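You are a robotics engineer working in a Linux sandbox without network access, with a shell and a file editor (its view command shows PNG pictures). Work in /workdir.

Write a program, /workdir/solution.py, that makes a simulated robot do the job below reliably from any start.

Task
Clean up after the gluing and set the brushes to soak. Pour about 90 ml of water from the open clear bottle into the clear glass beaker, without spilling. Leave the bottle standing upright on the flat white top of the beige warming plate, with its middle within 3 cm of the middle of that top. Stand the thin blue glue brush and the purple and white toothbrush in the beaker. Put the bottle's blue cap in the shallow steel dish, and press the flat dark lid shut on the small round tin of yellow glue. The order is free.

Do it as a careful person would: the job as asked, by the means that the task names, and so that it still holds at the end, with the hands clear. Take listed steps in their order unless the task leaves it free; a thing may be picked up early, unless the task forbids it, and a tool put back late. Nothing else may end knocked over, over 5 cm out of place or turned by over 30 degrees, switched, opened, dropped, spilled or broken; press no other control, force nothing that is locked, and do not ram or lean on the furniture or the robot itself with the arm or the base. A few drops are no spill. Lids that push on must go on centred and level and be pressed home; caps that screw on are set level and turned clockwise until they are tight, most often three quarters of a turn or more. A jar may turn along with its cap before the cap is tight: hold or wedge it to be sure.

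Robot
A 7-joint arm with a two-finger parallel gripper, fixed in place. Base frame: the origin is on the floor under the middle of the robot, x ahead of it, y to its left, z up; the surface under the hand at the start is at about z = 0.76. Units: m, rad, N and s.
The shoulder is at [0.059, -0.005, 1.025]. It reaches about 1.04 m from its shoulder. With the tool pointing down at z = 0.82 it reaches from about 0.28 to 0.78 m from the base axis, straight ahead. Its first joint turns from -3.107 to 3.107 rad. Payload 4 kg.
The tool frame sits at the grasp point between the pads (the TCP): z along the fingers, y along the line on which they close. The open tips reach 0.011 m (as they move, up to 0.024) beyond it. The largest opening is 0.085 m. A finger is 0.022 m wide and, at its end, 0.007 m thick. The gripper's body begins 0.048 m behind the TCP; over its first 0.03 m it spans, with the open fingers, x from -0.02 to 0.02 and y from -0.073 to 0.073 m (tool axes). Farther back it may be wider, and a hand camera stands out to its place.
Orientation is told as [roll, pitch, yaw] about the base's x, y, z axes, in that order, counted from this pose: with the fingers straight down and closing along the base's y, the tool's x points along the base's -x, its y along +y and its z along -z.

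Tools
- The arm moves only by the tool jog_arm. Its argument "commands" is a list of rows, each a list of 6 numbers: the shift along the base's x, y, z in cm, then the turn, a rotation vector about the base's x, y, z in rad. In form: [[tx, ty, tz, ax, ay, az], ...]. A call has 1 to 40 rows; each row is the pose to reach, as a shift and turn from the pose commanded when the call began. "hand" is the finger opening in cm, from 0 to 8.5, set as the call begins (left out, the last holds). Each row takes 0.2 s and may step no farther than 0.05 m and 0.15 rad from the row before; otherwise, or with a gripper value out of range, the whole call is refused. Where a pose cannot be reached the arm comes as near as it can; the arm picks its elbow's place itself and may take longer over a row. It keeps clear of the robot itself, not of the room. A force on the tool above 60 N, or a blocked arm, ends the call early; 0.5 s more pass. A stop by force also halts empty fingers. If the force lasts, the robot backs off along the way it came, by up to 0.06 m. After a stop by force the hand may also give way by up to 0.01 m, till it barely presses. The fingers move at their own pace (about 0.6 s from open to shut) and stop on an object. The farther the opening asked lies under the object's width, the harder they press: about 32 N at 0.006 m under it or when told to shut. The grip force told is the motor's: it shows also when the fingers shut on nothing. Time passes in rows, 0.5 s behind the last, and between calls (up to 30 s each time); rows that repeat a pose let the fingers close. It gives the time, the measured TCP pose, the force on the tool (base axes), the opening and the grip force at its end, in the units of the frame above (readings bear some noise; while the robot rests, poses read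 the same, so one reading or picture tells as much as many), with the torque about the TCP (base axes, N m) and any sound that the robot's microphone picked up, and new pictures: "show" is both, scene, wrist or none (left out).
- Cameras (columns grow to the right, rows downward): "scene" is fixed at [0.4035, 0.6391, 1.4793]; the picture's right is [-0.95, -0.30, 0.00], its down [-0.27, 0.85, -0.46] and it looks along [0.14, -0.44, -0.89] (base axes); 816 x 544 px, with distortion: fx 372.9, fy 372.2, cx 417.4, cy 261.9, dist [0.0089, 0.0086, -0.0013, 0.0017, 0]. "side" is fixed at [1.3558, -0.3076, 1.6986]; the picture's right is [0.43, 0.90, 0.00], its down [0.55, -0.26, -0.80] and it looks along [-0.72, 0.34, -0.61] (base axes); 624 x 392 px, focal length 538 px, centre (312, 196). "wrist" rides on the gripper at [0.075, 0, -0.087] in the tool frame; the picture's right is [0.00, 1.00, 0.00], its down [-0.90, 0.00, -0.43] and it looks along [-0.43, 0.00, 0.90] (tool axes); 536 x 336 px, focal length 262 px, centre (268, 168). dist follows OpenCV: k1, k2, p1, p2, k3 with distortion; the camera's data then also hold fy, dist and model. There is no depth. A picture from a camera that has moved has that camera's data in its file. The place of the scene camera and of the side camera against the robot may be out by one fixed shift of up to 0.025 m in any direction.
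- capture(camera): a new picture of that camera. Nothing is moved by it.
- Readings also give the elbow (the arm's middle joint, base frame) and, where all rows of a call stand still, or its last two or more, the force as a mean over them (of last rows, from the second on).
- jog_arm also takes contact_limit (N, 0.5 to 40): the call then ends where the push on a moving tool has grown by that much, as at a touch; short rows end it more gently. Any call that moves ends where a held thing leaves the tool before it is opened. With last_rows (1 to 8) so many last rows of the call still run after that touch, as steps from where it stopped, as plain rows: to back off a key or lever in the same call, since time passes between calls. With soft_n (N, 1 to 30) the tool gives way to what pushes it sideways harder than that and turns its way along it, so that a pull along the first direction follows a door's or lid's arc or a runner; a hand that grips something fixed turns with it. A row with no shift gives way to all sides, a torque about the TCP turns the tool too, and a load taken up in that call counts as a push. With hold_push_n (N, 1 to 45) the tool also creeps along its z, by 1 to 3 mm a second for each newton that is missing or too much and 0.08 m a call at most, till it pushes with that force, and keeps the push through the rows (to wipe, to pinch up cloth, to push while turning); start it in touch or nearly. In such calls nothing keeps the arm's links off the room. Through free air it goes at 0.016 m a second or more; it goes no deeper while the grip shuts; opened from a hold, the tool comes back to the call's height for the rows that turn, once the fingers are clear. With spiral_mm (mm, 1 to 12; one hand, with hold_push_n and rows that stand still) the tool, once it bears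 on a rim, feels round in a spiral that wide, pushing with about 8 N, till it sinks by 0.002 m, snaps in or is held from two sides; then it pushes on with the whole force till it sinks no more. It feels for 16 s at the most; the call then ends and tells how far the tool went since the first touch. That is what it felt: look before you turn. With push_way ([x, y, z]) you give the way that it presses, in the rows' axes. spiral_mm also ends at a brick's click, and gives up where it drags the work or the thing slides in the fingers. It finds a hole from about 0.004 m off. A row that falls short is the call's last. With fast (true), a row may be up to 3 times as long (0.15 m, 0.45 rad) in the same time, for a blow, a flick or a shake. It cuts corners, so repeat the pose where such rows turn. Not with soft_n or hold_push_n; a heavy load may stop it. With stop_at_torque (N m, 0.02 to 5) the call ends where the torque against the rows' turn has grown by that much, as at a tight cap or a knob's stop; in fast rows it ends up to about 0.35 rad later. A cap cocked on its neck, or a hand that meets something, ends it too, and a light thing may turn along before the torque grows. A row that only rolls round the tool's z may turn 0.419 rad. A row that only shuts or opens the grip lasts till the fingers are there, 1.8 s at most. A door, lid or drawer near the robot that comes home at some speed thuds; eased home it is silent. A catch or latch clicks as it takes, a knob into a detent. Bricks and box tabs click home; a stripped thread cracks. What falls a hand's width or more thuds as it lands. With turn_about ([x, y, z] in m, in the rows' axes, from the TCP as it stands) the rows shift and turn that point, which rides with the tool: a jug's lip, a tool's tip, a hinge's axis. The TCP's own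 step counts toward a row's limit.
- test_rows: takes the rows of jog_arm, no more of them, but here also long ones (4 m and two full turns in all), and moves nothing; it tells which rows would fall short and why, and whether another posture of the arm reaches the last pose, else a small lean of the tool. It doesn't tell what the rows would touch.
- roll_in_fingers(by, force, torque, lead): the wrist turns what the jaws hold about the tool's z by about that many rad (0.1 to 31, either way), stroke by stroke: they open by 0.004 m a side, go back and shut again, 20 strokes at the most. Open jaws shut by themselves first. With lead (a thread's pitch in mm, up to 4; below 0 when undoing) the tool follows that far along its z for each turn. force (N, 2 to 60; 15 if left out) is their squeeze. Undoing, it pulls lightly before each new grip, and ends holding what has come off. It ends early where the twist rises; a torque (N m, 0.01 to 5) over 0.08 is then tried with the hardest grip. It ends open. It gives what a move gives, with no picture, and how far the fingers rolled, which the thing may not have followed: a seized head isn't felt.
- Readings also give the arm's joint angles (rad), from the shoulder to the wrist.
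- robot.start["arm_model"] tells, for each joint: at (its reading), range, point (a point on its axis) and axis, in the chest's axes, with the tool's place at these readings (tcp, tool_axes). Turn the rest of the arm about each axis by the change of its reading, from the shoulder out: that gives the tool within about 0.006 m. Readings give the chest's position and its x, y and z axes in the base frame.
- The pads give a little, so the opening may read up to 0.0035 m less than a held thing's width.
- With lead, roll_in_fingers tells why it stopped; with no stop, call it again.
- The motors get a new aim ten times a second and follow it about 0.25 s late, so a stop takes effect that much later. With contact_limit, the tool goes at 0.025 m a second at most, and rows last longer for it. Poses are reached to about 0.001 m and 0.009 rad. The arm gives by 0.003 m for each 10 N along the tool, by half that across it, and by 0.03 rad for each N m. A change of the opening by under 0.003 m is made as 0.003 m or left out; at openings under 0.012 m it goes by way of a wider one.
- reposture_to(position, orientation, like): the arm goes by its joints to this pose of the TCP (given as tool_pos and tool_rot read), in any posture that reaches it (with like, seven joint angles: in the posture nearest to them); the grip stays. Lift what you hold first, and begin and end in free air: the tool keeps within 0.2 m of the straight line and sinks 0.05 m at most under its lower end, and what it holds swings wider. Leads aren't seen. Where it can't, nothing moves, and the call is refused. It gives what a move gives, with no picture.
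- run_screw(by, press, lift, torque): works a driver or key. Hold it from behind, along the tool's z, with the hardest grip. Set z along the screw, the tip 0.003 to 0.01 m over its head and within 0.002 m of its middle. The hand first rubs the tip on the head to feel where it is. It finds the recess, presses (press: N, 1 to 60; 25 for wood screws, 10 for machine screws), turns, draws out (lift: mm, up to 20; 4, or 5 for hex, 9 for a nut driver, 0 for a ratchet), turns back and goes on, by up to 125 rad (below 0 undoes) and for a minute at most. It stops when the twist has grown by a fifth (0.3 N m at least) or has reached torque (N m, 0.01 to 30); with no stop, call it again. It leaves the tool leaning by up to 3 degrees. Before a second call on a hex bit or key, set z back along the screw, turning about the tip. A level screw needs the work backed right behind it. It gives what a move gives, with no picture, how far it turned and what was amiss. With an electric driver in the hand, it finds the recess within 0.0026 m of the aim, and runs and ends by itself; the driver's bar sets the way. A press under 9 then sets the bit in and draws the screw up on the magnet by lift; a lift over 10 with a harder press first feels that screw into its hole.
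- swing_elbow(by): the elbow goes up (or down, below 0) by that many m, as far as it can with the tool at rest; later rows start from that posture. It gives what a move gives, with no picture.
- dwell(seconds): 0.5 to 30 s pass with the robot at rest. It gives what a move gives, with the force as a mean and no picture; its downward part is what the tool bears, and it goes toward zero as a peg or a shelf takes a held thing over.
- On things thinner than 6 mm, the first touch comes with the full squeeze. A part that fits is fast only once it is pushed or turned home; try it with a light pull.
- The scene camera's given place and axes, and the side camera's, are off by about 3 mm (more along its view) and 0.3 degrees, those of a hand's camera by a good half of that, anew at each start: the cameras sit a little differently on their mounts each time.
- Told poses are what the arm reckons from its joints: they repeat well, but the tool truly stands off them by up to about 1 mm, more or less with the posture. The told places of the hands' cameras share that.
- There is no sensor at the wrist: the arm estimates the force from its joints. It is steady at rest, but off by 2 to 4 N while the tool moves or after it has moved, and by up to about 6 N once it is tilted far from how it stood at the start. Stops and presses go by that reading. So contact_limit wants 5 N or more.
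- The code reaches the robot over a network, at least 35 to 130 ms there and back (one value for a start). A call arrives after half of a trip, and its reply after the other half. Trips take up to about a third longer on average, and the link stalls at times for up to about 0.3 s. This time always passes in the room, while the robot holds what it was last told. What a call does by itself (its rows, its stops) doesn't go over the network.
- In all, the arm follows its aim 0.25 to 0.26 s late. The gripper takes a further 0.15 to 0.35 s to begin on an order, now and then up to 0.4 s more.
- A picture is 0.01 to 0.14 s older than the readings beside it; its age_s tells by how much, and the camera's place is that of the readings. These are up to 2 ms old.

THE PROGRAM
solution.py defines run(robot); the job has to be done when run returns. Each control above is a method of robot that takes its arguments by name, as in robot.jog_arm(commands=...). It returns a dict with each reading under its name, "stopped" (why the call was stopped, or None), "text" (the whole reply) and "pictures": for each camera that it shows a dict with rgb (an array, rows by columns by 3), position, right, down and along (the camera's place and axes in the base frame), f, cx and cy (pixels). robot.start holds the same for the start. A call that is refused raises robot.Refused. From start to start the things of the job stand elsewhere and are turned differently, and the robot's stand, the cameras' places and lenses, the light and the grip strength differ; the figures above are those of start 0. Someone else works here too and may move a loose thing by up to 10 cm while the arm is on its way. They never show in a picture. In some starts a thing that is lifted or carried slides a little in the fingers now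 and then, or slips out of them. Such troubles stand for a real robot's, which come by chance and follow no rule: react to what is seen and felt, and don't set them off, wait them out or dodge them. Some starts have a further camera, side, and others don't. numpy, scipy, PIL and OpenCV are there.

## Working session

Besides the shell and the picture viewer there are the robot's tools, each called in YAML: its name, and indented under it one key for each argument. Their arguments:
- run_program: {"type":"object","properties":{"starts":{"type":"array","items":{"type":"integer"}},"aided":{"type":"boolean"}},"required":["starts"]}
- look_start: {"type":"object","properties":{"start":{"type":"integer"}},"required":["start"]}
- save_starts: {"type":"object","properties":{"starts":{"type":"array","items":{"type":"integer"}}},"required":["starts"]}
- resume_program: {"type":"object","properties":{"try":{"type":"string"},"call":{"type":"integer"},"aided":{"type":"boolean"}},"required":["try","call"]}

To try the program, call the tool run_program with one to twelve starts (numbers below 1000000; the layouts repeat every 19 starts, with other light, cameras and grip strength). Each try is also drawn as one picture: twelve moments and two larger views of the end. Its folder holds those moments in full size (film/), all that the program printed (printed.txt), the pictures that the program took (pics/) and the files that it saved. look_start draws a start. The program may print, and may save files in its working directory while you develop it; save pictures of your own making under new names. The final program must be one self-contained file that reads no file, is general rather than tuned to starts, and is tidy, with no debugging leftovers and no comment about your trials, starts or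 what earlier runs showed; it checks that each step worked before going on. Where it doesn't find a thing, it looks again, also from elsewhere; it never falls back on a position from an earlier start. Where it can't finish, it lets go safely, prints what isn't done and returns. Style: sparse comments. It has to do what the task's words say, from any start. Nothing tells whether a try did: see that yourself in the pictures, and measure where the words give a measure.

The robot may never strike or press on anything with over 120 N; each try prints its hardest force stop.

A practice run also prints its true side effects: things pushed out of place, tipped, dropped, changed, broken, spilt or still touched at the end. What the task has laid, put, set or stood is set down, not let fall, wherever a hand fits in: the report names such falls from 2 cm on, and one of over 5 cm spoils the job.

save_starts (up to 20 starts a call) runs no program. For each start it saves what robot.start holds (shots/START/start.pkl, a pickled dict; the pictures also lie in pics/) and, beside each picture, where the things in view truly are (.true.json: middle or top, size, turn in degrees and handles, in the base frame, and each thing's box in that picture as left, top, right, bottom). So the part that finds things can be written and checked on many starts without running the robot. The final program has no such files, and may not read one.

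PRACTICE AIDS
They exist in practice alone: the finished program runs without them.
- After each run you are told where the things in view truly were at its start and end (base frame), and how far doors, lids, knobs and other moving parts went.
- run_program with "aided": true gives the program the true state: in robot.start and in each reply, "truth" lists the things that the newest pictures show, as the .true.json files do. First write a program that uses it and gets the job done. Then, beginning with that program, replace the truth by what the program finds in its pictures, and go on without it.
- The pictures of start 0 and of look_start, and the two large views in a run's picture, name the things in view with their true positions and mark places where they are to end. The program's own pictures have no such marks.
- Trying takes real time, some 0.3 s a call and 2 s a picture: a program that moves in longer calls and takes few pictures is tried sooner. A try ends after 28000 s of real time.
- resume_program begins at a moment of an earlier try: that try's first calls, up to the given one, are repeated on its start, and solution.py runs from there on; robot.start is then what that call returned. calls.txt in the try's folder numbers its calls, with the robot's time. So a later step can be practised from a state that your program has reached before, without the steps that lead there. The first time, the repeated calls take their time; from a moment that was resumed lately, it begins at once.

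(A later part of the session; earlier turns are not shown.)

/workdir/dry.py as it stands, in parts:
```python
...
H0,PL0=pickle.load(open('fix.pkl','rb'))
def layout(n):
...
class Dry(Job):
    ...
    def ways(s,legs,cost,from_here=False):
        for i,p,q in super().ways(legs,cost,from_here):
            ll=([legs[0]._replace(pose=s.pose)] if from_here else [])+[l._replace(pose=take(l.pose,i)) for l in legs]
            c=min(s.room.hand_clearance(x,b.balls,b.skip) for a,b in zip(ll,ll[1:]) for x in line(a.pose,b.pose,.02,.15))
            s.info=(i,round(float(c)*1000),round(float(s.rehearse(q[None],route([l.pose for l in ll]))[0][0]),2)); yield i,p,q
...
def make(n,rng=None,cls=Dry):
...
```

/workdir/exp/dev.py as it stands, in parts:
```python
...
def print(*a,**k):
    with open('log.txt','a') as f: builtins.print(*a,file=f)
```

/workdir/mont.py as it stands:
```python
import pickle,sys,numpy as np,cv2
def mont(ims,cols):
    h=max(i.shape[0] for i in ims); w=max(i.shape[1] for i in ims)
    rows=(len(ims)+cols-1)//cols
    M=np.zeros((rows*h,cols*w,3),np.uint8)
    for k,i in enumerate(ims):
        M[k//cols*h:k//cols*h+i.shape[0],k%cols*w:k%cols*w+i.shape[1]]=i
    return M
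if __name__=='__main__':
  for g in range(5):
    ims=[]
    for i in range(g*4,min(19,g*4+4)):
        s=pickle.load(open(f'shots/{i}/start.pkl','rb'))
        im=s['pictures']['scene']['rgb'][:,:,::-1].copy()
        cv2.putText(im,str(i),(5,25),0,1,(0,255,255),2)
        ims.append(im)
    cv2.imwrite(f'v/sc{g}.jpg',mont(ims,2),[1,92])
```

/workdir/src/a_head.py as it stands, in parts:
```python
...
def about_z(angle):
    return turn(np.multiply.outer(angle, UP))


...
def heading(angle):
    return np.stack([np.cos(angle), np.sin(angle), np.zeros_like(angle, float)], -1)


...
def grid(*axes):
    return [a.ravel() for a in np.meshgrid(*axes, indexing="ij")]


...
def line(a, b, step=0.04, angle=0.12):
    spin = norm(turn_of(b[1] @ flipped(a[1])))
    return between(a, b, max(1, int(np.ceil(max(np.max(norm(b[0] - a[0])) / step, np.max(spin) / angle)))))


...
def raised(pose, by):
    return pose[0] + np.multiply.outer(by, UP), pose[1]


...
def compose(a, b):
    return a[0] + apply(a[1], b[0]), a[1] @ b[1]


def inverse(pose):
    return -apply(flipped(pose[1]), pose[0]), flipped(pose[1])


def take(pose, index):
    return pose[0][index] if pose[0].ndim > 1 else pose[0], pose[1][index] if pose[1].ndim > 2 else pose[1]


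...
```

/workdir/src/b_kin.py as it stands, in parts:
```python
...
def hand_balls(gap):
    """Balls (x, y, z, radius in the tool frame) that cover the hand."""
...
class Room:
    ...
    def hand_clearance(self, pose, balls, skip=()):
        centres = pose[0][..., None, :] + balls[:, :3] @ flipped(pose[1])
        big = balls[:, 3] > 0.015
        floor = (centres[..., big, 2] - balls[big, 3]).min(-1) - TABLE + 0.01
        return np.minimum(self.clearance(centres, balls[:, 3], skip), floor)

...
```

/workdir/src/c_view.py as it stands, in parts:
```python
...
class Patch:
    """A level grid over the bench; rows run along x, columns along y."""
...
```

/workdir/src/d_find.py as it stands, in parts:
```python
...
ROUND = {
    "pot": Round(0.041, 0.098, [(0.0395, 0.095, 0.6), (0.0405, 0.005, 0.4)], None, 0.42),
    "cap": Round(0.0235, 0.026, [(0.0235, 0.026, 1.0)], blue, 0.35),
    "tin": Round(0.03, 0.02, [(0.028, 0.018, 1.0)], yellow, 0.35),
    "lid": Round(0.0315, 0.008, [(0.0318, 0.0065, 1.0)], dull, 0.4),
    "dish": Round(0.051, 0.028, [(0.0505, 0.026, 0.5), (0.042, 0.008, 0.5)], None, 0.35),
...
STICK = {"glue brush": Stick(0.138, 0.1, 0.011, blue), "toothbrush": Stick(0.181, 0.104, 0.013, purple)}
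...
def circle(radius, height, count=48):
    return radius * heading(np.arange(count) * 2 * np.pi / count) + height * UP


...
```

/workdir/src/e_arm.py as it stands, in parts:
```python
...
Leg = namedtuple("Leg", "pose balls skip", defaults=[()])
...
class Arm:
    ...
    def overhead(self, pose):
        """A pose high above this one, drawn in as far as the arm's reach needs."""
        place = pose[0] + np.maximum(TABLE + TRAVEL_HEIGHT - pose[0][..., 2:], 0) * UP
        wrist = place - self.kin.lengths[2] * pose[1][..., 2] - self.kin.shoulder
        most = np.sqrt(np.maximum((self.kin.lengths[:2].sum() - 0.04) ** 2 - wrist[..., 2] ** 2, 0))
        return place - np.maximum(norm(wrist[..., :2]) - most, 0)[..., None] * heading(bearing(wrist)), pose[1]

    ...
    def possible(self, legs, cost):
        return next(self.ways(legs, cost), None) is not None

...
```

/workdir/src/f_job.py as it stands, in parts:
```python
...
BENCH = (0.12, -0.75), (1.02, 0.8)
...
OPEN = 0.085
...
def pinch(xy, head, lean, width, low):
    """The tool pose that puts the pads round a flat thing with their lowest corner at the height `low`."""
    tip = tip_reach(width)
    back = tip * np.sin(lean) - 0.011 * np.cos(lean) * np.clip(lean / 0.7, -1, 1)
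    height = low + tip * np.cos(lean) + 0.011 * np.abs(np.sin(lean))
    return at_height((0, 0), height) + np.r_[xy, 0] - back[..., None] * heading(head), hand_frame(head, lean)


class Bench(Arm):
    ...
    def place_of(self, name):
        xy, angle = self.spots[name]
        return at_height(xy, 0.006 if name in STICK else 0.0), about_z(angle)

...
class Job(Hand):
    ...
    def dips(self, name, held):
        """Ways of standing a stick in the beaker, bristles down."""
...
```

```bash
cd /workdir && cat src/e_arm.py src/f_job.py
```

```text
# ---------------------------------------------------------------- moving

Leg = namedtuple("Leg", "pose balls skip", defaults=[()])
TRAVEL_HEIGHT = 0.31


class Arm:
    def __init__(self, robot):
        self.robot, self.last = robot, robot.start
        self.kin, self.room = Kinematics(robot.start), Room()
        self.room.cylinders["arm"] = [(self.kin.shoulder[:2], 0.06, self.kin.shoulder[2] - TABLE + 0.06)]
        self.pose = self.measured()

    def measured(self):
        frame = Rotation.from_euler("xyz", self.last["tool_rot"]).as_matrix() @ TOOL_DOWN
        return np.array(self.last["tool_pos"], float), frame

    @property
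    def joints(self):
        return np.array(self.last["joint angles"], float)

    @property
    def gap(self):
        return self.last["finger_gap"]

    def follow(self, poses, **options):
        """Returns False if the arm stopped or fell short."""
        for i in range(0, len(poses), 40):
            part = poses[i:i + 40]
            rows = [np.r_[100 * (p - self.pose[0]), turn_of(r @ self.pose[1].T)].tolist() for p, r in part]
            self.last = self.robot.jog_arm(commands=rows, **options)
            if self.last["stopped"] or "out of reach" in self.last["text"]:
                self.pose = self.measured()
                return False
            self.pose = part[-1]
        return True

    def attempt(self, *poses, step=0.035, angle=0.1, **options):
        path = route([self.pose, *poses], step, angle)[1:]
        return self.follow(path + path[-1:], **options)

    def go(self, *poses, **options):
        if not self.attempt(*poses, **options):
            raise Failed("the arm was stopped on its way")
        real = self.measured()
        if norm(real[0] - self.pose[0]) > 0.0018 or norm(turn_of(real[1] @ self.pose[1].T)) > 0.015:
            self.pose = real

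    def grip(self, gap):
        self.follow([self.pose] * 6, hand=100 * float(np.clip(gap, 0, 0.085)))

    def reposture(self, pose, q):
        rot = Rotation.from_matrix(pose[1] @ TOOL_DOWN).as_euler("xyz")
        try:
            self.last = self.robot.reposture_to(position=pose[0].tolist(), orientation=rot.tolist(), like=q.tolist())
        except self.robot.Refused:
            return False
        self.pose = self.measured()
        arrived = norm(self.pose[0] - pose[0]) < 0.004
        if arrived:
            self.pose = pose
        return arrived

    def overhead(self, pose):
        """A pose high above this one, drawn in as far as the arm's reach needs."""
        place = pose[0] + np.maximum(TABLE + TRAVEL_HEIGHT - pose[0][..., 2:], 0) * UP
        wrist = place - self.kin.lengths[2] * pose[1][..., 2] - self.kin.shoulder
        most = np.sqrt(np.maximum((self.kin.lengths[:2].sum() - 0.04) ** 2 - wrist[..., 2] ** 2, 0))
        return place - np.maximum(norm(wrist[..., :2]) - most, 0)[..., None] * heading(bearing(wrist)), pose[1]

    def rehearse(self, q, path):
        """Follows the path in thought. Returns the least room left to the joints' limits and to the arm's links."""
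        slack, clear = np.full(len(q), 1.0), np.full(len(q), 1.0)
        for pose in path:
            before = q
            q, error, points = self.kin.track(q, pose, 2)
            lost = (error > 0.002) | (np.abs(q - before).max(1) > 0.5)
            slack = np.minimum(slack, np.where(lost, -1, self.kin.slack(q)))
            clear = np.minimum(clear, self.room.arm_clearance(points))
        return slack, clear

    def ways(self, legs, cost, from_here=False):
        """Candidates for which all legs can be moved, best first, each as (index, poses, first posture)."""
        if from_here:
            legs = [legs[0]._replace(pose=self.pose)] + legs
        clear = np.full(len(cost), 1.0)
        for before, leg in zip(legs, legs[1:]):
            for pose in line(before.pose, leg.pose, 0.02, 0.15):
                clear = np.minimum(clear, self.room.hand_clearance(pose, leg.balls, leg.skip))
        merit = 16 * np.minimum(clear, 0.025) - cost
        free = np.array([i for i in np.argsort(-merit) if clear[i] > 0], int)
        for part in np.split(free, np.arange(300, len(free), 300)) if len(free) else ():
            index, swivel = grid(part, [0.0] if from_here else [0.0, -0.35, 0.35, -0.7, 0.7])
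            poses = [take(leg.pose, index) for leg in legs]
            q = np.tile(self.joints, (len(index), 1)) if from_here else self.kin.posture(poses[0], swivel)
            slack, links = self.rehearse(q, route(poses))
            score = merit[index] + np.minimum(slack, 0.4) + 6 * np.minimum(links, 0.04) - 0.08 * np.abs(swivel)
            good = np.array([i for i in np.argsort(-score) if slack[i] > 0.08 and links[i] > 0], int)
            for i in good[np.sort(np.unique(index[good], return_index=True)[1])][:30]:
                yield index[i], [take(pose, i) for pose in poses[from_here:]], q[i]

    def possible(self, legs, cost):
        return next(self.ways(legs, cost), None) is not None

    def set_out(self, legs, cost, leads_on=lambda index: True):
        """Goes to the first leg of the best candidate. Returns its index and its poses."""
        for index, poses, q in self.ways(legs, cost):
            if leads_on(index) and self.reposture(poses[0], q):
                slack, links = self.rehearse(self.joints[None], route(poses))
                if slack[0] > 0.04 and links[0] > -0.005:
                    return index, poses
        raise Failed("the arm finds no free way")

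    def choose(self, legs, cost):
        """The best candidate that the arm can follow from where it is."""
        for index, poses, _ in self.ways(legs, cost, from_here=True):
            return index, poses
        raise Failed("the arm finds no free way")


# ---------------------------------------------------------------- the job

Spot = namedtuple("Spot", "xy angle", defaults=[0.0])
BENCH = (0.12, -0.75), (1.02, 0.8)
HEADS = np.arange(24) * np.pi / 12
OPEN = 0.085
WANTED_ML = 90.0
LIP = np.array([0.018, 0.0, 0.136])
LOOK_TILT = 0.5


def body_balls(name):
    """Balls that cover a thing, in its own frame."""
    if name in STICK:
        return np.array([(x, 0, 0, 0.007) for x in np.arange(0.005, STICK[name].length, 0.012)])
    radius, height = ROUND[name][:2]
    if name != "bottle":
        return np.c_[circle(radius - height / 2, height / 2, 10), np.full(10, height / 2)]
    walls = np.concatenate([circle(radius - 0.012, h, 8) for h in (0.012, 0.045, 0.08)])
    return np.r_[np.c_[walls, np.full(24, 0.012)], [[0, 0, 0.12, 0.02]]]


def with_load(balls, name, held):
    body = body_balls(name)
    return np.r_[balls, np.c_[held[0] + body[:, :3] @ held[1].T, body[:, 3]]]


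def pinch(xy, head, lean, width, low):
    """The tool pose that puts the pads round a flat thing with their lowest corner at the height `low`."""
    tip = tip_reach(width)
    back = tip * np.sin(lean) - 0.011 * np.cos(lean) * np.clip(lean / 0.7, -1, 1)
    height = low + tip * np.cos(lean) + 0.011 * np.abs(np.sin(lean))
    return at_height((0, 0), height) + np.r_[xy, 0] - back[..., None] * heading(head), hand_frame(head, lean)


class Bench(Arm):
    """Keeps track of where the things are."""

    def __init__(self, robot):
        super().__init__(robot)
        self.spots, self.stale, self.trail = {}, set(), []
        self.load = self.held = self.plate = None

    def look(self):
        return View(self.robot.capture(camera="wrist")["pictures"]["wrist"], self.measured(), self.gap)

    def look_past_load(self):
        view = self.look()
        if self.load:
            balls = with_load(np.zeros((0, 4)), self.load, self.held)
            points = (balls[:, None, :3] + 1.15 * balls[:, None, 3:] * np.r_[np.eye(3), -np.eye(3)]).reshape(-1, 3)
            view.hide(self.pose[0] + points @ self.pose[1].T)
        return view

    def place_of(self, name):
        xy, angle = self.spots[name]
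        return at_height(xy, 0.006 if name in STICK else 0.0), about_z(angle)

    def note(self, name, spot):
        self.spots[name] = spot
        self.stale.discard(name)
        if name in STICK:
            steps = np.linspace(0.005, STICK[name].length - 0.005, 14)
            self.room.cylinders[name] = [(spot.xy + s * heading(spot.angle)[:2], 0.008, 0.016) for s in steps]
        elif name == "bottle":
            self.room.cylinders[name] = [(spot.xy, 0.036, 0.1), (spot.xy, 0.021, 0.137)]
        else:
            self.room.cylinders[name] = [(spot.xy, *ROUND[name][:2])]

    def detect(self, name, views, patch, margin=0.0):
        """Notes the thing if the views show it in the patch."""
        if name in STICK:
            score, *spot = find_stick(views, patch, STICK[name])
            least = 0.28
        else:
            kind, places = ROUND[name], patch.places()
            score = round_score(views, patch, kind)
            for other, (xy, _) in self.spots.items():
                if other in ROUND and other in self.room.cylinders and other != name and other not in self.stale:
                    score[norm(places - xy) < ROUND[other].radius + 0.6 * kind.radius] = 0
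            *spot, score = patch.peak(score)
            least = kind.least
        if score > least + margin:
            self.note(name, Spot(*spot))
        return score > least + margin

    def confirm(self, name):
        """Takes one look at the place where the thing should be."""
        xy, angle = self.spots[name]
        if name in STICK:
            patch = Patch.around(xy + STICK[name].handle / 2 * heading(angle)[:2], 0.09, 0.002)
        else:
            patch = Patch.around(xy, ROUND[name].radius + 0.03, 0.001)
        self.stale.add(name)
        return self.detect(name, [self.look_past_load()], patch, 0.05)

    def scan_poses(self, turned=0.0):
        arcs = [(0.41, 0.15, np.linspace(1.27, -1.13, 7)), (0.53, CAMERA_TILT, np.linspace(-0.87, 1.5, 8)),
                (0.7, CAMERA_TILT, np.linspace(0.8, -0.5, 5))]
        for distance, lean, heads in arcs:
            for head in heads + turned:
                frame = hand_frame(head, lean)
                yield at_height(self.kin.shoulder, 0.43) + distance * heading(head) - frame @ CAMERA_AT, frame

    def scan(self, poses):
        views = []
        for pose in poses:
            if self.reposture(pose, self.kin.posture(pose, np.zeros(1))[0]):
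                views.append(self.look_past_load())
        if not views:
            raise Failed("the arm can't get a view of the bench")
        return views

    def survey(self):
        views, names = [], [*ROUND, *STICK]
        for turned in (0.0, 0.17):
            views += self.scan(self.scan_poses(turned))
            for name in names:
                if name not in self.spots:
                    self.detect(name, views, Patch(*BENCH, 0.003 if name in STICK else 0.0015))
            score, _, xy = find_plate(views, Patch(*BENCH, 0.003))
            self.plate = xy if score > 0.5 else None
            if self.plate is not None and set(names) <= {"pot", *self.spots}:
                break
        loose = [part[:2] for parts in self.room.cylinders.values() for part in parts]
        patch = Patch(*BENCH, 0.0025)
        self.room.furnish(patch, fixtures(views, patch, loose, xy[0] - 0.15))

    def search(self, name):
        """Looks for a thing that isn't where it was: near by first, then all over the bench."""
        cell = 0.003 if name in STICK else 0.0015
        if name in self.spots:
            xy = self.spots[name].xy
            poses = list(self.scan_poses())
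            nearest = sorted(np.argsort([norm(p[:2] - xy) for p, _ in poses])[:6])
            if self.detect(name, self.scan([poses[i] for i in nearest]), Patch.around(xy, 0.27, cell)):
                return
        if not self.detect(name, self.scan(self.scan_poses(0.08)), Patch(*BENCH, cell)):
            raise Failed(f"the {name} is nowhere to be seen")

    def need(self, *names):
        for name in names:
            if name not in self.spots or name in self.stale:
                self.search(name)

    def inspect(self, point):
        """A view from straight above."""
        head, lean = grid(HEADS, [0.15, 0.3, CAMERA_TILT, 0.6])
        pose = self.overhead(sighting(hand_frame(head, lean), point, 0.3))
        away = norm(pose[0] + apply(pose[1], CAMERA_AT) - point - 0.3 * UP)
        self.set_out([Leg(pose, hand_balls(OPEN))] * 2, 2 * away + 0.05 * np.abs(wrap(head - bearing(point))))
        return self.look()

    def step_to(self, *poses, **options):
        self.trail += [self.pose, *poses[:-1]]
        self.go(*poses, **options)

    def retreat(self):
        trail, self.trail = self.trail, []
        if trail:
            self.go(*trail[::-1])

    def approach(self, name, plan, looks=1):
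        """Moves the first legs of a plan, with a look at the thing after each. Returns the choice and the other legs."""
        for _ in range(4):
            self.need(name)
            planned, shift = self.place_of(name), (np.zeros(3), np.eye(3))
            index, poses = self.set_out(*plan())
            for pose in poses[1:looks + 1]:
                self.step_to(compose(shift, pose))
                if not self.confirm(name):
                    break
                seen = self.place_of(name)
                shift = compose(seen, inverse(planned))
                if norm(seen[0] - planned[0]) > 0.012 or norm(turn_of(shift[1])) > 0.12:
                    break
            else:
                return index, [compose(shift, pose) for pose in poses[looks + 1:]]
            self.retreat()
        raise Failed(f"the {name} doesn't stay where it was seen")


class Hand(Bench):
    """Takes things up and sets them down."""

    def holds(self):
        width = STICK[self.load].width if self.load in STICK else 2 * ROUND[self.load].radius
        return abs(self.gap - width) < 0.006 and self.last["finger_force"] > 5

    def balls(self):
        return with_load(hand_balls(self.gap), self.load, self.held) if self.load else hand_balls(self.gap)

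    def carrying(self, place):
        """The tool pose that has the held thing at that place."""
        return compose(place, inverse(self.held))

    def close_on(self, name, pose, opening=OPEN):
        if opening < OPEN:
            self.grip(opening)
        self.trail.append(self.pose)
        if not self.attempt(pose, step=0.005, contact_limit=9):
            self.stale.add(name)
            raise Failed(f"the hand met something on its way to the {name}")
        self.grip(0.0)
        self.load, self.held = name, compose(inverse(self.measured()), self.place_of(name))
        self.held[0][1] = 0.0
        del self.room.cylinders[name]
        self.check_hold()

    def check_hold(self):
        if not self.holds():
            raise Failed(f"the {self.load} isn't in the fingers")

    def touch_down(self, pose):
        self.step_to(raised(pose, 0.012), step=0.02)
        self.check_hold()
        return not self.attempt(raised(pose, -0.008), step=0.002, contact_limit=6)

    def release(self, room=0.014):
        self.load = None
        self.grip(self.gap + room)

    def pick_flat(self, name, low, leans, cost):
        """Picks up a low round thing from above."""
        width = 2 * ROUND[name].radius
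        head, lean = grid(HEADS, leans)

        def plan():
            xy = self.spots[name].xy
            grasp = pinch(xy, head, lean, width, low)
            hover = raised(grasp, 0.06)
            return [Leg(self.overhead(hover), hand_balls(OPEN)), Leg(hover, hand_balls(OPEN), [name]),
                    Leg(grasp, hand_balls(min(width + 0.022, OPEN)), [name])], cost(lean)

        self.grip(OPEN)
        _, (grasp,) = self.approach(name, plan)
        self.close_on(name, grasp, width + 0.022)
        self.held = self.held[0], self.held[1] @ about_z(bearing(self.pose[1][:, 0]))
        self.retreat()
        self.check_hold()

    def bring(self, target, height):
        """Carries the held thing over another. Returns the pose in which it rests on that at the height given."""
        def plan():
            xy, balls = self.spots[target].xy, self.balls()
            down = self.carrying((at_height(xy, height), about_z(HEADS)))
            view = sighting(down[1], at_height(xy, 0.02), 0.23, up=0.3)
            return [Leg(self.overhead(view), balls), Leg(view, balls), Leg(raised(down, 0.07), balls),
                    Leg(down, hand_balls(self.gap + 0.014), [target])], np.zeros(len(HEADS))

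        _, (hover, down) = self.approach(target, plan)
        self.step_to(hover)
        return down


class Job(Hand):
    def stow_cap(self):
        self.need("cap", "dish")
        self.pick_flat("cap", 0.009, [0.0, 0.2, 0.4], lambda lean: 0.3 * lean)
        self.touch_down(self.bring("dish", 0.003))
        self.release()
        self.retreat()

    def shut_tin(self):
        self.need("lid", "tin")
        far = norm(self.spots["tin"].xy - self.kin.shoulder[:2])
        least = np.arcsin(np.clip((far - 0.68) / self.kin.lengths[2], 0, 0.75))
        self.pick_flat("lid", 0.0015, least + np.array([0.0, 0.1, 0.2]), lambda lean: 0.3 * lean)
        self.touch_down(self.bring("tin", 0.0195))
        self.follow([self.pose] * 5, hold_push_n=28, spiral_mm=6, push_way=[0, 0, -1])
        self.release(0.02)
        self.retreat()

    def pick_stick(self, name):
        kind = STICK[name]
        along, lean, flip = grid(np.array([0.5, 1.0, 1.6]), np.arange(-0.6, 0.8, 0.15), [0.0, np.pi])
        cost = 0.25 * np.abs(lean - 0.5) + 0.03 * flip + 0.08 * np.abs(along - 1)
        along = np.minimum(along * 0.16 * kind.length, kind.length - 0.11)

        def plan():
            xy, angle = self.spots[name]
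            place, frame = pinch(xy, np.full(len(lean), angle), lean, kind.width, 0.0012)
            grasp = place + along[:, None] * heading(angle), frame @ about_z(flip)
            hover = raised(grasp, 0.08)
            legs = [Leg(self.overhead(hover), hand_balls(OPEN)), Leg(hover, hand_balls(0.06), [name]),
                    Leg(grasp, hand_balls(0.032), [name])]
            return legs, cost, lambda i: self.possible(*self.dips(name, compose(inverse(take(grasp, i)), self.place_of(name))))

        self.grip(0.06)
        _, (grasp,) = self.approach(name, plan)
        self.close_on(name, grasp, 0.032)
        self.retreat()
        self.check_hold()

    def dips(self, name, held):
        """Ways of standing a stick in the beaker, bristles down."""
        kind, xy = STICK[name], self.spots["beaker"].xy
        head, slant = grid(HEADS, [0.05, 0.2, 0.35])
        balls, empty = with_load(hand_balls(kind.width), name, held), hand_balls(0.03)
        frame = about_z(head) @ about_y(np.pi / 2 - slant)
        tip = at_height(xy, 0.008) + 0.04 * slant[:, None] * heading(head)
        down = compose((tip - kind.length * frame[..., 0], frame), inverse(held))
        view = sighting(hand_frame(bearing(down[1][..., 1]) + np.pi / 2, CAMERA_TILT), at_height(xy, 0.095), 0.24, up=0.1)
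        hover, away = raised(down, 0.115), backed(down, 0.04)
        return [Leg(self.overhead(view), balls, [name]), Leg(view, balls, [name]), Leg(hover, balls, [name]),
                Leg(down, empty), Leg(away, empty), Leg(raised(away, 0.115), empty)], -0.3 * slant

    def soak(self, name):
        self.need(name, "beaker")
        self.pick_stick(name)
        _, (hover, down, away, above) = self.approach("beaker", lambda: self.dips(name, self.held))
        self.step_to(hover)
        self.check_hold()
        self.look()
        self.trail.append(above)
        self.go(raised(down, 0.03), step=0.015)
        self.attempt(down, step=0.004, contact_limit=6)
        self.release(0.018)
        self.go(backed(self.pose, 0.04), step=0.015)
        self.retreat()
        self.inspect(at_height(self.spots["beaker"].xy, 0.06))
```

```bash
cd /workdir && cat exp/dev.py exp/e8.py exp/r1.py exp/e3.py; cat fake.py dry.py t9.py lib.py show.py zoom.py b.sh build.sh; ls runs
```

```text
import pickle, time
LOG=[]
def truth(r):
    return {x['name']:x for x in r['truth']}
def snap(a,tag='',cam='wrist',**kw):
    r=a.robot.capture(camera=cam); pic=r['pictures'][cam]
    LOG.append(dict(tag=tag,cam=cam,pic=pic,pose=a.measured(),gap=a.gap,truth=r.get('truth'),**kw))
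    return pic
def save(name='log.pkl'): pickle.dump(LOG,open(name,'wb'))
def brief(r):
    return ' | '.join(l for l in r['text'].split('\n') if not l.startswith(('chest','elbow','joint','tool_','stops so')))
def tb(T,n):
    return [x for x in T if x['name']==n][0] if any(x['name']==n for x in T) else None
def true_room(a,T):
    P=T['warming plate'].get('top',T['warming plate'].get('centre'))
    r=a.room
    r.add('plate',P,0.074,0,(0.07,0.11)); r.add('uv',(P[0],P[1]-0.25),0.06,0,(0.07,0.11))
    r.add('board',(P[0]-0.32,P[1]-0.1),0.17,0,(0.02,0.39))
    for dy in (0.23,0.03,-0.17): r.add(f'plug{dy}',(P[0]-0.279,P[1]+dy),0.126,0,(0.022,0.02))
    r.add('pot',(P[0]+0.058,P[1]+0.318),0.098,0.04); r.add('disp',(P[0]+0.063,P[1]+0.51),0.092,0,(0.029,0.029))
    r.add('charger',(P[0],P[1]+0.2),0.028,0,(0.075,0.048)); r.add('spray',(P[0]+0.27,P[1]-0.2),0.26,0.06)
    for n,k,rad,h in [('rinse bottle','bottle',.035,.136),('lab beaker','beaker',.038,.095),('screw dish','dish',.05,.028),('cap','cap',.024,.026),('tin of ultraviolet glue','tin',.03,.02)]:
        if n in T: r.add(k,T[n]['centre'],h,rad)
def model_start(robot,n):
    if 'arm_model' not in robot.start: robot.start['arm_model']=MODEL
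def look_pose(target,dist,head,dep,under):
    R=hand_frame(head+np.pi,-(np.pi/2-dep-CAMERA_TILT)) if under else hand_frame(head,np.pi/2-dep+CAMERA_TILT)
    al=R@np.array([-0.431,0,0.9024])
    return np.array(target)-al*dist-R@CAMERA_AT,R
def try_look(a,pose,tag,skip=()):
    hb=hand_balls(a.gap)
    sws=np.array([-.9,-.6,-.3,0,.3,.6,.9]); up=(pose[0]*[1,1,0]+[0,0,max(1.08,pose[0][2])],pose[1]); q=a.kin.posture(up,sws)
    _,s,c=a.rehearse(q,route([up,pose]),hb,skip); j=np.argmax(np.minimum(np.minimum(s,10*c),0.2)-0.02*abs(sws))
    if s[j]<0.05 or c[j]<0.012: print('skip',tag,s[j],c[j]); return
    a.reposture(up,q[j]); a.go(up,pose); snap(a,tag); a.go(up)
import builtins
def print(*a,**k):
    with open('log.txt','a') as f: builtins.print(*a,file=f)
import traceback
class Dev(Job):
    def look(self):
        import inspect
        r=self.robot.capture(camera='wrist'); pic=r['pictures']['wrist']
        tag='/'.join(f.function for f in inspect.stack()[1:6] if f.function not in('look_past_load','run','<module>','approach'))
        LOG.append(dict(tag=tag,cam='wrist',pic=pic,pose=self.measured(),gap=self.gap,truth=r.get('truth'),load=self.load,held=self.held,spots=dict(self.spots),t=r.get('t',self.last['t'])))
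        return View(pic,self.measured(),self.gap)
    def detect(self,name,views,patch,margin=0.):
        ok=super().detect(name,views,patch,margin)
        if len(views)<10 or not ok:
            t=tb(LOG[-1]['truth'] or [],NAMES[name]); print('  detect',len(LOG)-1,name,len(views),ok,ok and self.spots[name].xy.round(4),t and t['centre'])
        return ok
    def follow(self,poses,**o):
        ok=super().follow(poses,**o)
        if not ok or 'heard' in self.last['text']: print('  jog',self.last['t'],self.pose[0].round(4),brief(self.last)[-260:])
        return ok
    def reposture(self,pose,q):
        ok=super().reposture(pose,q)
        if not ok: print('  refused',pose[0].round(2),q.round(2))
        return ok
    def set_out(self,*a):
        t0=time.process_time(); i,p=super().set_out(*a)
        print('  plan',self.last['t'],i,'q',self.joints.round(1),[np.round(v[0],3) for v in self.rehearse(self.joints[None],route(p))],round(time.process_time()-t0,1)); return i,p
NAMES=dict(bottle='rinse bottle',beaker='lab beaker',cap='cap',dish='screw dish',tin='tin of ultraviolet glue',lid='glue tin lid',pot='tool pot',plate='warming plate')
NAMES.update({'glue brush':'glue brush','toothbrush':'toothbrush'})
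def run(robot):
    j=Dev(robot)
    try:
        j.survey()
        for f,a in [(j.stow_cap,()),(j.shut_tin,()),(j.soak,('glue brush',)),(j.soak,('toothbrush',))]:
            print(f.__name__,a,j.last['t'])
            try: f(*a)
            except Failed as e:
                print('FAILED',e); j.look()
                if j.load and j.holds(): break
                if j.load: j.stale.add(j.load); j.load=None
                j.retreat()
    except Exception: print(traceback.format_exc())
    save()
def run(robot):
    a=Arm(robot); T=truth(robot.start); true_room(a,T)
    b=np.array(T['rinse bottle']['centre']); k=np.array(T['lab beaker']['centre']); P=np.array(a.room.solids['plate'][:3])
    H,LEAN=0.068,0.96
    head,pour,sw=grid(np.arange(0,6.28,0.26),np.arange(-1.5,1.6,0.3),np.array([-.6,-.3,0,.3,.6])); pour=head+pour
    g=(np.broadcast_to(at_height(b,H),(len(head),3)),hand_frame(head,LEAN))
    def tilted(t,pour=pour):
        R=about_z(pour)@about_y(t)
        lip=at_height(k,0.095+np.interp(np.degrees(t),[0,35,50,65,75,85],[0.17,0.145,0.08,0.035,0.022,0.018]))-0.01*heading(pour)
        return lip+apply(R,[-0.02,0,H-0.136]),R@hand_frame(0.,LEAN)
    top=raised(backed(g,0.05),0.2)
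    q0=a.kin.posture(top,sw); hb=hand_balls(0.085)
    q,s1,c1=a.rehearse(q0,route([top,backed(g,0.05),g,raised(g,0.19)]),hb,('bottle',))
    q,s2,c2=a.rehearse(q,route([raised(g,0.19)]+[tilted(t) for t in np.arange(0,1.85,0.15)]),hb,('bottle',))
    score=np.minimum(np.minimum(s1,s2),0.4)+10*np.minimum(np.minimum(c1,c2),0.03)-0.05*abs(sw)-0.05*abs(pour-head)
    i=np.argmax(score); print(head[i],pour[i],sw[i],s1[i],s2[i],c1[i],c2[i],(np.minimum(s1,s2)>0.1).sum())
    top,g=pick_out([top,g],i)
    def sn(tag,cam='wrist'):
        snap(a,tag,cam); t=tb(LOG[-1]['truth'],'rinse bottle'); print(tag,a.gap,t and (t['centre'],t['tilt']))
    a.reposture(top,q0[i]); a.go(top,backed(g,0.05)); sn('pre')
    a.go(g,step=0.015)
    a.grip(0.0,6); sn('grip')
    a.go(raised(g,0.19),step=0.02); sn('lift')
    a.go(tilted(0.,pour[i]),step=0.025,angle=0.08); sn('over')
    a.go(*[tilted(t,pour[i]) for t in np.arange(0.05,1.11,0.05)]); sn('63')
    for d in range(68,96,2):
        a.go(tilted(np.radians(d),pour[i])); 
        rs=[robot.dwell(seconds=0.5) for n in range(4)]
        print(d,[r['mean force'][2] for r in rs],set(k_ for r in rs+[a.last] for k_ in r)-set(robot.start),[brief(r) for r in rs+[a.last] if 'sound' in r['text']][:1])
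        sn(str(d))
    a.go(*[tilted(t,pour[i]) for t in np.arange(1.6,-0.01,-0.1)]); sn('back')
    u=heading(pour[i])
    a.go((a.pose[0]-0.1*u,a.pose[1])); a.go(raised(a.pose,-0.08)); sn('level')
    a.go(raised(a.pose,0.1))
    pl=(P+[0,0,H],g[1]); a.go(raised(pl,0.06)); a.go(raised(pl,0.01)); print(a.go(raised(pl,-0.01),step=0.005,contact_limit=6),brief(a.last),a.pose[0]); sn('set')
    a.grip(0.085); a.go(backed(a.pose,0.06)); sn('left'); a.go(raised(a.pose,0.12))
    for hd,dep,dist in [(0.8,1.57,0.2),(0.8,1.1,0.2),(2.2,0.9,0.2),(2.2,0.65,0.2)]:
        R=hand_frame(hd,np.pi/2-dep+CAMERA_TILT) if dep>1 else hand_frame(hd,np.pi/2-dep+CAMERA_TILT)
        al=R@np.array([-0.431,0,0.9024]); pose=(at_height(k,0.04)-al*dist-R@CAMERA_AT,R)
        print('clear',a.room.hand_clearance(pose,hb))
        if a.room.hand_clearance(pose,hb)<0.012: continue
        sws=np.array([-.6,-.3,0,.3,.6]); up=(pose[0]*[1,1,0]+[0,0,1.08],R); q=a.kin.posture(up,sws); _,s,c=a.rehearse(q,route([up,pose]),hb); j=np.argmax(np.minimum(s,10*c))
        if s[j]<0.05 or c[j]<0.01: continue
        a.reposture(up,q[j]); a.go(up,pose); sn('beaker'); a.go(up)
    save()
"""Offline dry run: a kinematic stand-in for the robot; the things are where the scan says."""
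import sys,pickle,glob,json,traceback,time,numpy as np
src=''.join(open(f).read() for f in sorted(glob.glob('/workdir/src/[a-z]_*.py')))
exec(compile(src,'all','exec'))
START=pickle.load(open('/workdir/shots/0/start.pkl','rb'))
class Robot:
    class Refused(Exception): pass
    def __init__(s):
        s.start=START; s.k=Kinematics(START); s.q=np.array(START['joint angles']); s.gap=.085; s.t=0; s.width=0
        p,r,_,_=s.k.forward(s.q[None]); s.pose=(p[0],r[0])
    def reply(s,stopped=None):
        return {'tool_pos':s.pose[0],'tool_rot':Rotation.from_matrix(s.pose[1]@TOOL_DOWN).as_euler('xyz'),'joint angles':s.q,'finger_gap':s.gap,'finger_force':30,'stopped':stopped,'text':'','t':s.t}
    def jog_arm(s,commands,hand=None,**o):
        p0,r0=s.pose
        if hand is not None: s.gap=max(hand/100,s.width)
        for c in commands:
            s.pose=(p0+np.array(c[:3])/100,turn(np.array(c[3:]))@r0); q,e,_=s.k.track(s.q[None],s.pose); s.q=q[0]; s.t+=.2
            if e[0]>.003 or s.k.slack(s.q)<0: print('   SHORT',e,s.q.round(2)); return s.reply('short')
        return s.reply()
    def reposture_to(s,position,orientation,like):
        s.pose=(np.array(position),Rotation.from_euler('xyz',orientation).as_matrix()@TOOL_DOWN); s.q=np.array(like); s.t+=3; return s.reply()
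    def dwell(s,seconds): s.t+=seconds; return s.reply()
exec(open('/workdir/fake.py').read())
import lib,os
if not os.path.exists('fix.pkl'):
    V,T=lib.scan(lib.SCANS[5]); P=Patch(*BENCH,.0025); pl=np.array(T['plate']['centre'][:2])
    mv=[(T[k]['centre'][:2],ROUND[k].radius) for k in ROUND]+[(np.array(T[k]['centre'][:2])+s*heading(np.radians(T[k]['yaw']))[:2],.007) for k in STICK for s in np.linspace(-.5,.5,12)*STICK[k].length]
    H=fixtures(V,P,mv,pl[0]-.15); rel=P.places()-pl
    H[rel[...,0]<-.24]=0; H[(rel[...,0]<-.291)&(rel[...,0]>-.327)&(rel[...,1]<.293)&(rel[...,1]>-.43)]=.176
    for dy in (.23,.03,-.24): H[(rel[...,0]<-.258)&(rel[...,0]>=-.291)&(abs(rel[...,1]-dy)<.024)]=.132
    pickle.dump((H,pl),open('fix.pkl','wb'))
H0,PL0=pickle.load(open('fix.pkl','rb'))
def layout(n):
    T={}
    for f in glob.glob(f'shots/{n}/pics/*.true.json'):
        d=json.load(open(f))
        for x in (d if isinstance(d,list) else d.get('things',d)): T[x['name']]=x
    pl=np.array(T['warming plate'].get('centre',T['warming plate'].get('top'))[:2]); S={'pot':Spot(pl+[.058,.318]),'lid':Spot(pl+[-.047,.32])}
    for k,v in lib.NAMES.items():
        if v in T and k!='plate':
            c=np.array(T[v]['centre'][:2]); a=np.radians(T[v]['yaw'])
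            S[k]=Spot(c-STICK[k].length/2*heading(a)[:2],a) if k in STICK else Spot(c)
    return pl,S
class Dry(Job):
    def look(s): return None
    def confirm(s,n): return True
    def close_on(s,n,*a):
        s.robot.width=STICK[n].width if n in STICK else 2*ROUND[n].radius; super().close_on(n,*a)
    def release(s,*a): s.robot.width=0; super().release(*a)
    def ways(s,legs,cost,from_here=False):
        for i,p,q in super().ways(legs,cost,from_here):
            ll=([legs[0]._replace(pose=s.pose)] if from_here else [])+[l._replace(pose=take(l.pose,i)) for l in legs]
            c=min(s.room.hand_clearance(x,b.balls,b.skip) for a,b in zip(ll,ll[1:]) for x in line(a.pose,b.pose,.02,.15))
            s.info=(i,round(float(c)*1000),round(float(s.rehearse(q[None],route([l.pose for l in ll]))[0][0]),2)); yield i,p,q
    def set_out(s,*a):
        keep=[]
        if len(a)>2: f=a[2]; a=(*a[:2],lambda i:(keep.append(s.info),f(i))[1])
        r=super().set_out(*a); s.log.append(keep[-1] if keep else s.info); return r
    def choose(s,*a):
        r=super().choose(*a); s.log.append(s.info); return r
def make(n,rng=None,cls=Dry):
    pl,S=layout(n); j=cls(Robot()); j.plate=pl; j.log=[]; P=Patch(*BENCH,.0025)
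    H=ndimage.shift(H0,np.round((pl-PL0)/P.cell),order=0); j.room.furnish(P,H)
    for k,s in S.items(): j.note(k,s)
    if rng is not None:
        for k in rng.permutation([k for k in S if k!='pot']):
            for _ in range(30):
                s=Spot(S[k].xy+rng.uniform(.04,.1)*heading(rng.uniform(0,6.3))[:2],S[k].angle+(k in STICK)*rng.uniform(-.5,.5)); j.note(k,s)
                c=np.array([[*xy,TABLE+.008] for xy,r,_ in j.room.cylinders[k]]); r=np.array([r for _,r,_ in j.room.cylinders[k]])
                if min(j.room.clearance(c[i:i+1]+[[0,0,0]],r[i],[k]) for i in range(len(c)))>.012 and (c[:,0]-r).min()>pl[0]-.315: break
            else: j.note(k,S[k])
    return j
exec(open('dry.py').read())
seed=int(sys.argv[1]); rng=np.random.default_rng(seed) if seed else None
for n in range(19):
    j=make(n,rng); del j.room.cylinders['bottle']; print(n,end=' ')
    for fn,a in [(j.stow_cap,()),(j.shut_tin,()),(j.soak,('glue brush',)),(j.soak,('toothbrush',))]:
        j.log=[]
        try: fn(*a); print(' '.join(f'{i}:{c}/{s}' for i,c,s in j.log[:2]),end=' | ')
        except Failed as e: print('FAIL',len(j.log),(a and (j.spots[a[0]].xy.round(2),round(j.spots[a[0]].angle,1))),end=' | '); j.load=None; j.robot.width=0; j.retreat()
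    print()
import pickle,glob,os,sys,time
import numpy as np
def load(parts='a_head b_kin c_view d_find'):
    g={}
    for p in parts.split():
        f=f'/workdir/src/{p}.py'
        if os.path.exists(f): exec(compile(open(f).read(),f,'exec'),g)
    return g
G=load(); globals().update({k:v for k,v in G.items() if not k.startswith('__')})
NAMES=dict(bottle='rinse bottle',beaker='lab beaker',cap='cap',dish='screw dish',tin='tin of ultraviolet glue',lid='glue tin lid',pot='tool pot',plate='warming plate')
NAMES.update({'glue brush':'glue brush','toothbrush':'toothbrush'})
def scan(f,n=None):
    L=pickle.load(open(f,'rb'))[:n]; T={}
    for l in L:
        for x in l['truth'] or []: T.setdefault(x['name'],dict(x,centre=x.get('centre',x.get('top'))))
    return [View(l['pic'],l['pose'],l['gap']) for l in L],{k:T[v] for k,v in NAMES.items() if v in T}
SCANS=sorted(glob.glob('/workdir/runs/009_*/log.pkl'))
OLD=sorted(glob.glob('/workdir/runs/007_*/log.pkl'))
import pickle,sys,cv2,numpy as np
from mont import mont
L=pickle.load(open(sys.argv[1],'rb'))
idx=eval(sys.argv[2]) if len(sys.argv)>2 else range(len(L))
cols=int(sys.argv[3]) if len(sys.argv)>3 else 3
sc=float(sys.argv[4]) if len(sys.argv)>4 else 1
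ims=[]
for i in idx:
    if i>=len(L): break
    im=L[i]['pic']['rgb'][:,:,::-1].copy()
    im=cv2.resize(im,None,fx=sc,fy=sc,interpolation=cv2.INTER_CUBIC)
    cv2.putText(im,f"{i} {L[i]['tag']}",(5,20),0,0.6,(0,255,255),1)
    ims.append(im)
cv2.imwrite('v/s.jpg',mont(ims,cols),[1,93])
import pickle,sys,cv2,numpy as np
from mont import mont
L=pickle.load(open(sys.argv[1],'rb')); idx=eval(sys.argv[2]); cols=int(sys.argv[3]); w=int(sys.argv[4]); sc=float(sys.argv[5]); g=float(sys.argv[6]) if len(sys.argv)>6 else 2
ims=[]
for i in idx:
    im=L[i]['pic']['rgb'][:,:,::-1].astype(float)[max(0,168-w):168+w,268-w:268+w]
    im=np.clip((im-20)*g,0,255).astype(np.uint8)
    im=cv2.resize(im,None,fx=sc,fy=sc,interpolation=cv2.INTER_CUBIC)
    cv2.putText(im,f"{i} {L[i]['tag']}",(5,20),0,0.6,(0,255,255),1); ims.append(im)
cv2.imwrite('v/s.jpg',mont(ims,cols),[1,93])
#!/bin/bash
cd /workdir; ./build.sh src/[a-z]_*.py exp/dev.py exp/e8.py "$@"
#!/bin/bash
cd /workdir; cat "$@" > solution.py; python3 -m py_compile solution.py && echo built
002_start0
003_start0
004_start0
005_start0
006_start0
007_start19
007_start20
007_start21
007_start22
008_start42
008_start43
008_start44
008_start45
008_start46
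008_start47
008_start48
008_start50
008_start52
008_start54
008_start55
008_start56
009_start57
009_start63
009_start64
009_start66
009_start71
009_start72
009_start75
010_start0
```

View /workdir/start0/pics/000_scene.png

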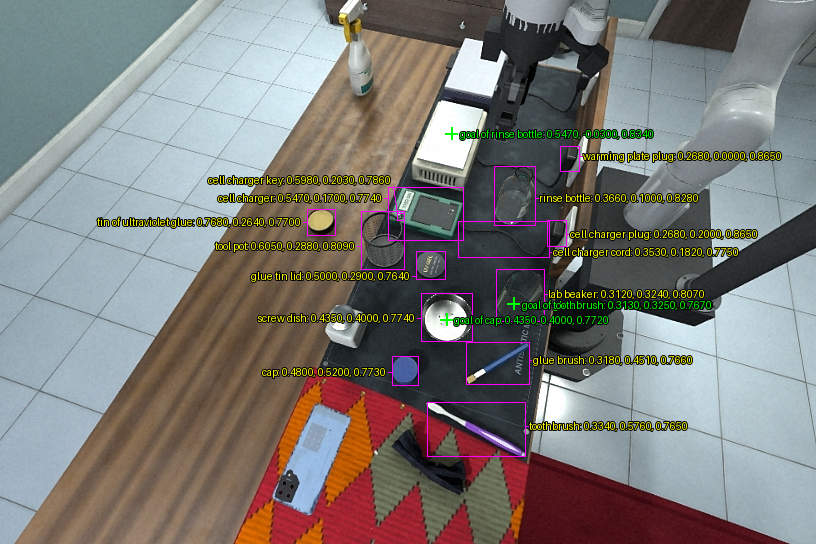

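```bash
cd /workdir && cat > t10.py <<'EOF'
exec(open('dry.py').read())
for n,name in [(6,'glue brush'),(9,'glue brush'),(11,'glue brush'),(13,'glue brush'),(15,'glue brush'),(17,'glue brush'),(9,'toothbrush'),(14,'toothbrush'),(17,'toothbrush')]:
    j=make(n); del j.room.cylinders['bottle']; del j.room.cylinders['cap']; del j.room.cylinders['lid']
    kind=STICK[name]
    along, lean, flip = grid(np.array([0.5, 1.0, 1.6]), np.arange(-0.6, 0.8, 0.15), [0.0, np.pi])
    along = np.minimum(along * 0.16 * kind.length, kind.length - 0.11)
    xy, angle = j.spots[name]
    place, frame = pinch(xy, np.full(len(lean), angle), lean, kind.width, 0.0012)
    grasp = place + along[:, None] * heading(angle), frame @ about_z(flip)
    hover = raised(grasp, 0.08)
    legs = [Leg(j.overhead(hover), hand_balls(OPEN)), Leg(hover, hand_balls(0.06), [name]), Leg(grasp, hand_balls(0.032), [name])]
    c=j.room.hand_clearance(grasp,hand_balls(.032),[name])
    w=[i for i,_,_ in j.ways(legs,np.zeros(len(lean)))]
    d=[i for i in w if j.possible(*j.dips(name, compose(inverse(take(grasp, i)), j.place_of(name))))]
    print(n,name,xy.round(2),round(angle,2),'beaker',j.spots['beaker'].xy.round(2),'plate',j.plate.round(2),'clear>0',(c>0).sum(),'max',c.max().round(3),'ways',len(w),sorted(set(lean[w].round(2))),'dips',len(d))
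EOF
time python3 t10.py
```

```text
6 glue brush [0.66 0.53] -1.8 beaker [0.22 0.6 ] plate [ 0.5  -0.08] clear>0 60 max 0.04 ways 18 [np.float64(-0.6), np.float64(-0.45), np.float64(-0.3)] dips 0
9 glue brush [0.81 0.3 ] -2.3 beaker [0.33 0.22] plate [ 0.6  -0.28] clear>0 57 max 0.04 ways 15 [np.float64(-0.6), np.float64(-0.45), np.float64(-0.3)] dips 0
11 glue brush [0.65 0.47] -1.8 beaker [0.24 0.37] plate [ 0.5  -0.08] clear>0 24 max 0.025 ways 0 [] dips 0
13 glue brush [0.68 0.44] -1.55 beaker [0.29 0.35] plate [ 0.55 -0.13] clear>0 30 max 0.02 ways 0 [] dips 0
15 glue brush [0.51 0.51] -1.71 beaker [0.25 0.47] plate [ 0.5  -0.03] clear>0 0 max -0.011 ways 0 [] dips 0
17 glue brush [0.57 0.39] -1.47 beaker [0.32 0.5 ] plate [ 0.6  -0.13] clear>0 8 max 0.007 ways 4 [np.float64(-0.6), np.float64(-0.45)] dips 0
9 toothbrush [0.3  0.29] 0.0 beaker [0.33 0.22] plate [ 0.6  -0.28] clear>0 0 max -0.0 ways 0 [] dips 0
14 toothbrush [0.25 0.24] 0.0 beaker [0.27 0.32] plate [ 0.55 -0.33] clear>0 12 max 0.009 ways 8 [np.float64(-0.6), np.float64(-0.45), np.float64(-0.3)] dips 0
17 toothbrush [0.3  0.44] 0.0 beaker [0.32 0.5 ] plate [ 0.6  -0.13] clear>0 0 max -0.001 ways 0 [] dips 0
real	0m10.856s
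user	0m10.198s
sys	0m0.833s
```

```bash
cd /workdir && cat > t11.py <<'EOF'
exec(open('dry.py').read())
from mont import mont
ims=[]
for n in range(19):
    pl,S=layout(n); j=make(n)
    P=Patch(*BENCH,.0025); H=ndimage.shift(H0,np.round((pl-PL0)/P.cell),order=0)
    im=np.dstack([np.clip(H*1200,0,255)]*3).astype(np.uint8)
    px=lambda xy:tuple(int(v) for v in ((np.array(xy)-P.low)/P.cell)[::-1])
    for k,s in S.items():
        col=dict(bottle=(255,200,0),beaker=(0,255,0),cap=(255,0,0),dish=(200,200,200),tin=(0,255,255),lid=(90,90,160),pot=(100,100,100)).get(k)
        if k in STICK:
            cv2.line(im,px(s.xy),px(s.xy+STICK[k].length*heading(s.angle)[:2]),(255,80,80) if k=='glue brush' else (255,0,255),3); cv2.circle(im,px(s.xy+STICK[k].length*heading(s.angle)[:2]),4,(255,255,255),-1)
        else: cv2.circle(im,px(s.xy),int(ROUND[k].radius/P.cell),col,2)
    cv2.putText(im,str(n),(310,330),0,.8,(0,255,255),2)
    ims.append(cv2.resize(im[:340,220:],None,fx=.8,fy=.8,interpolation=cv2.INTER_AREA))
cv2.imwrite('v/s.jpg',mont(ims,5),[1,92])
EOF
python3 t11.py
```

```text
(no output)
```

View /workdir/v/s.jpg

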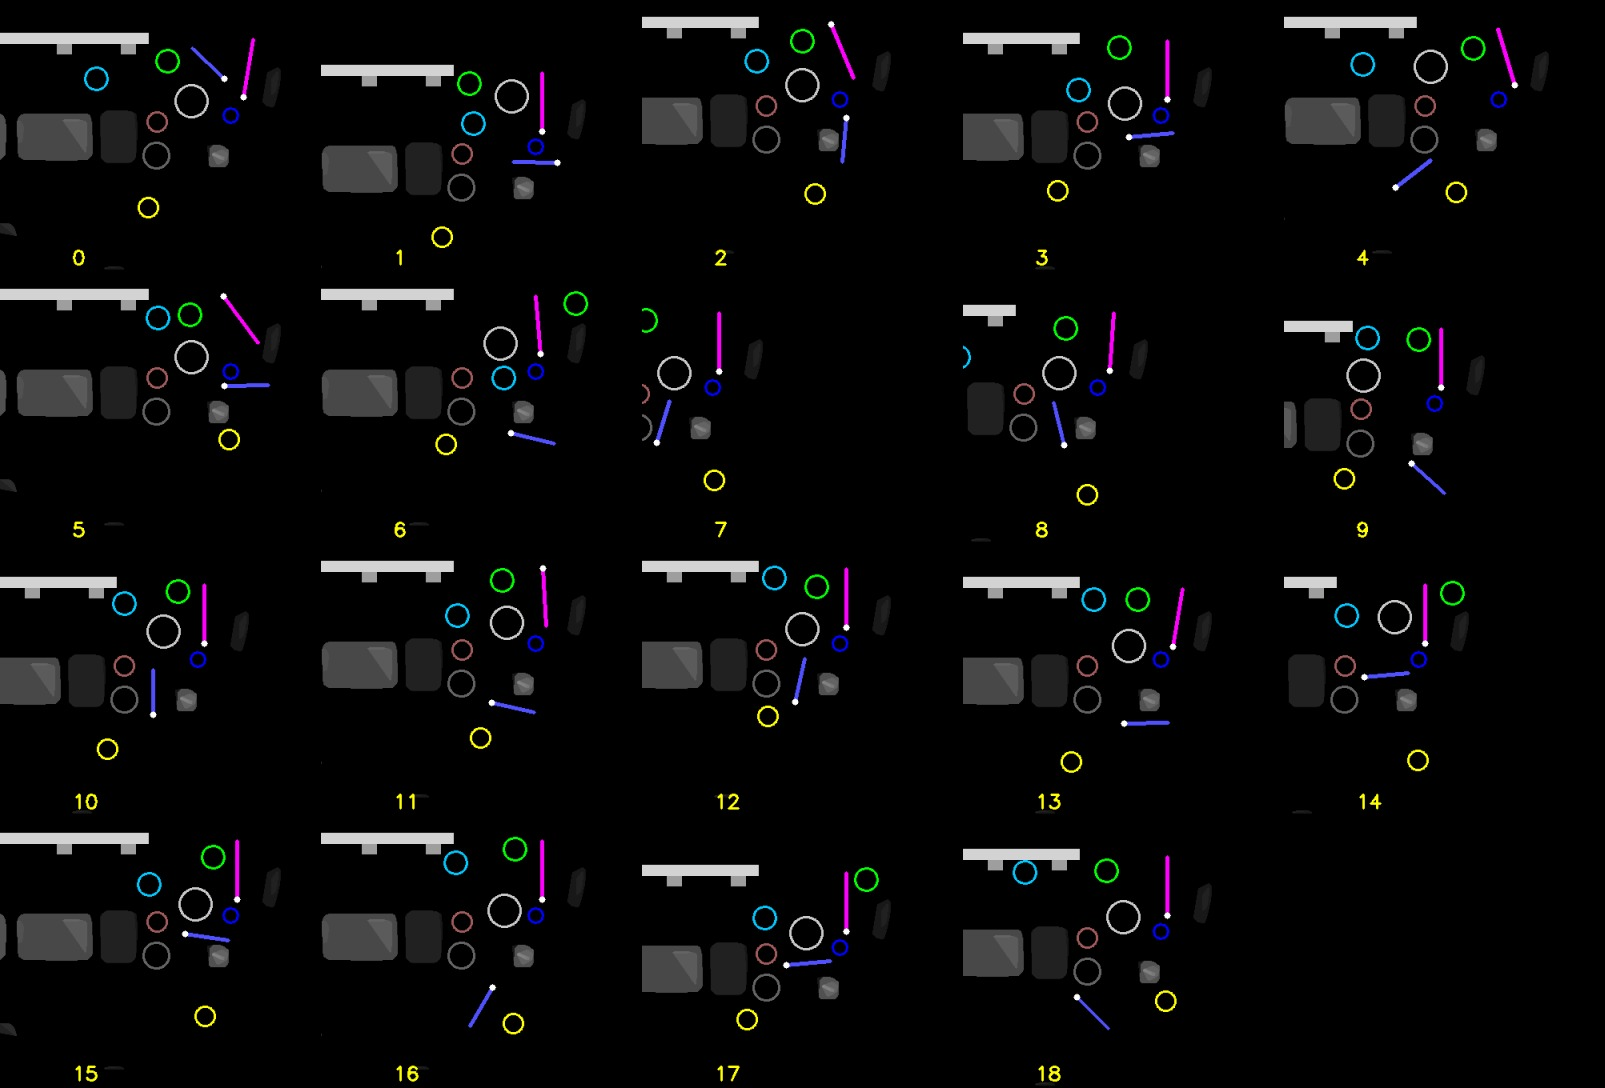

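```bash
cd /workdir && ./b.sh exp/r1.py
```

```text
built
```

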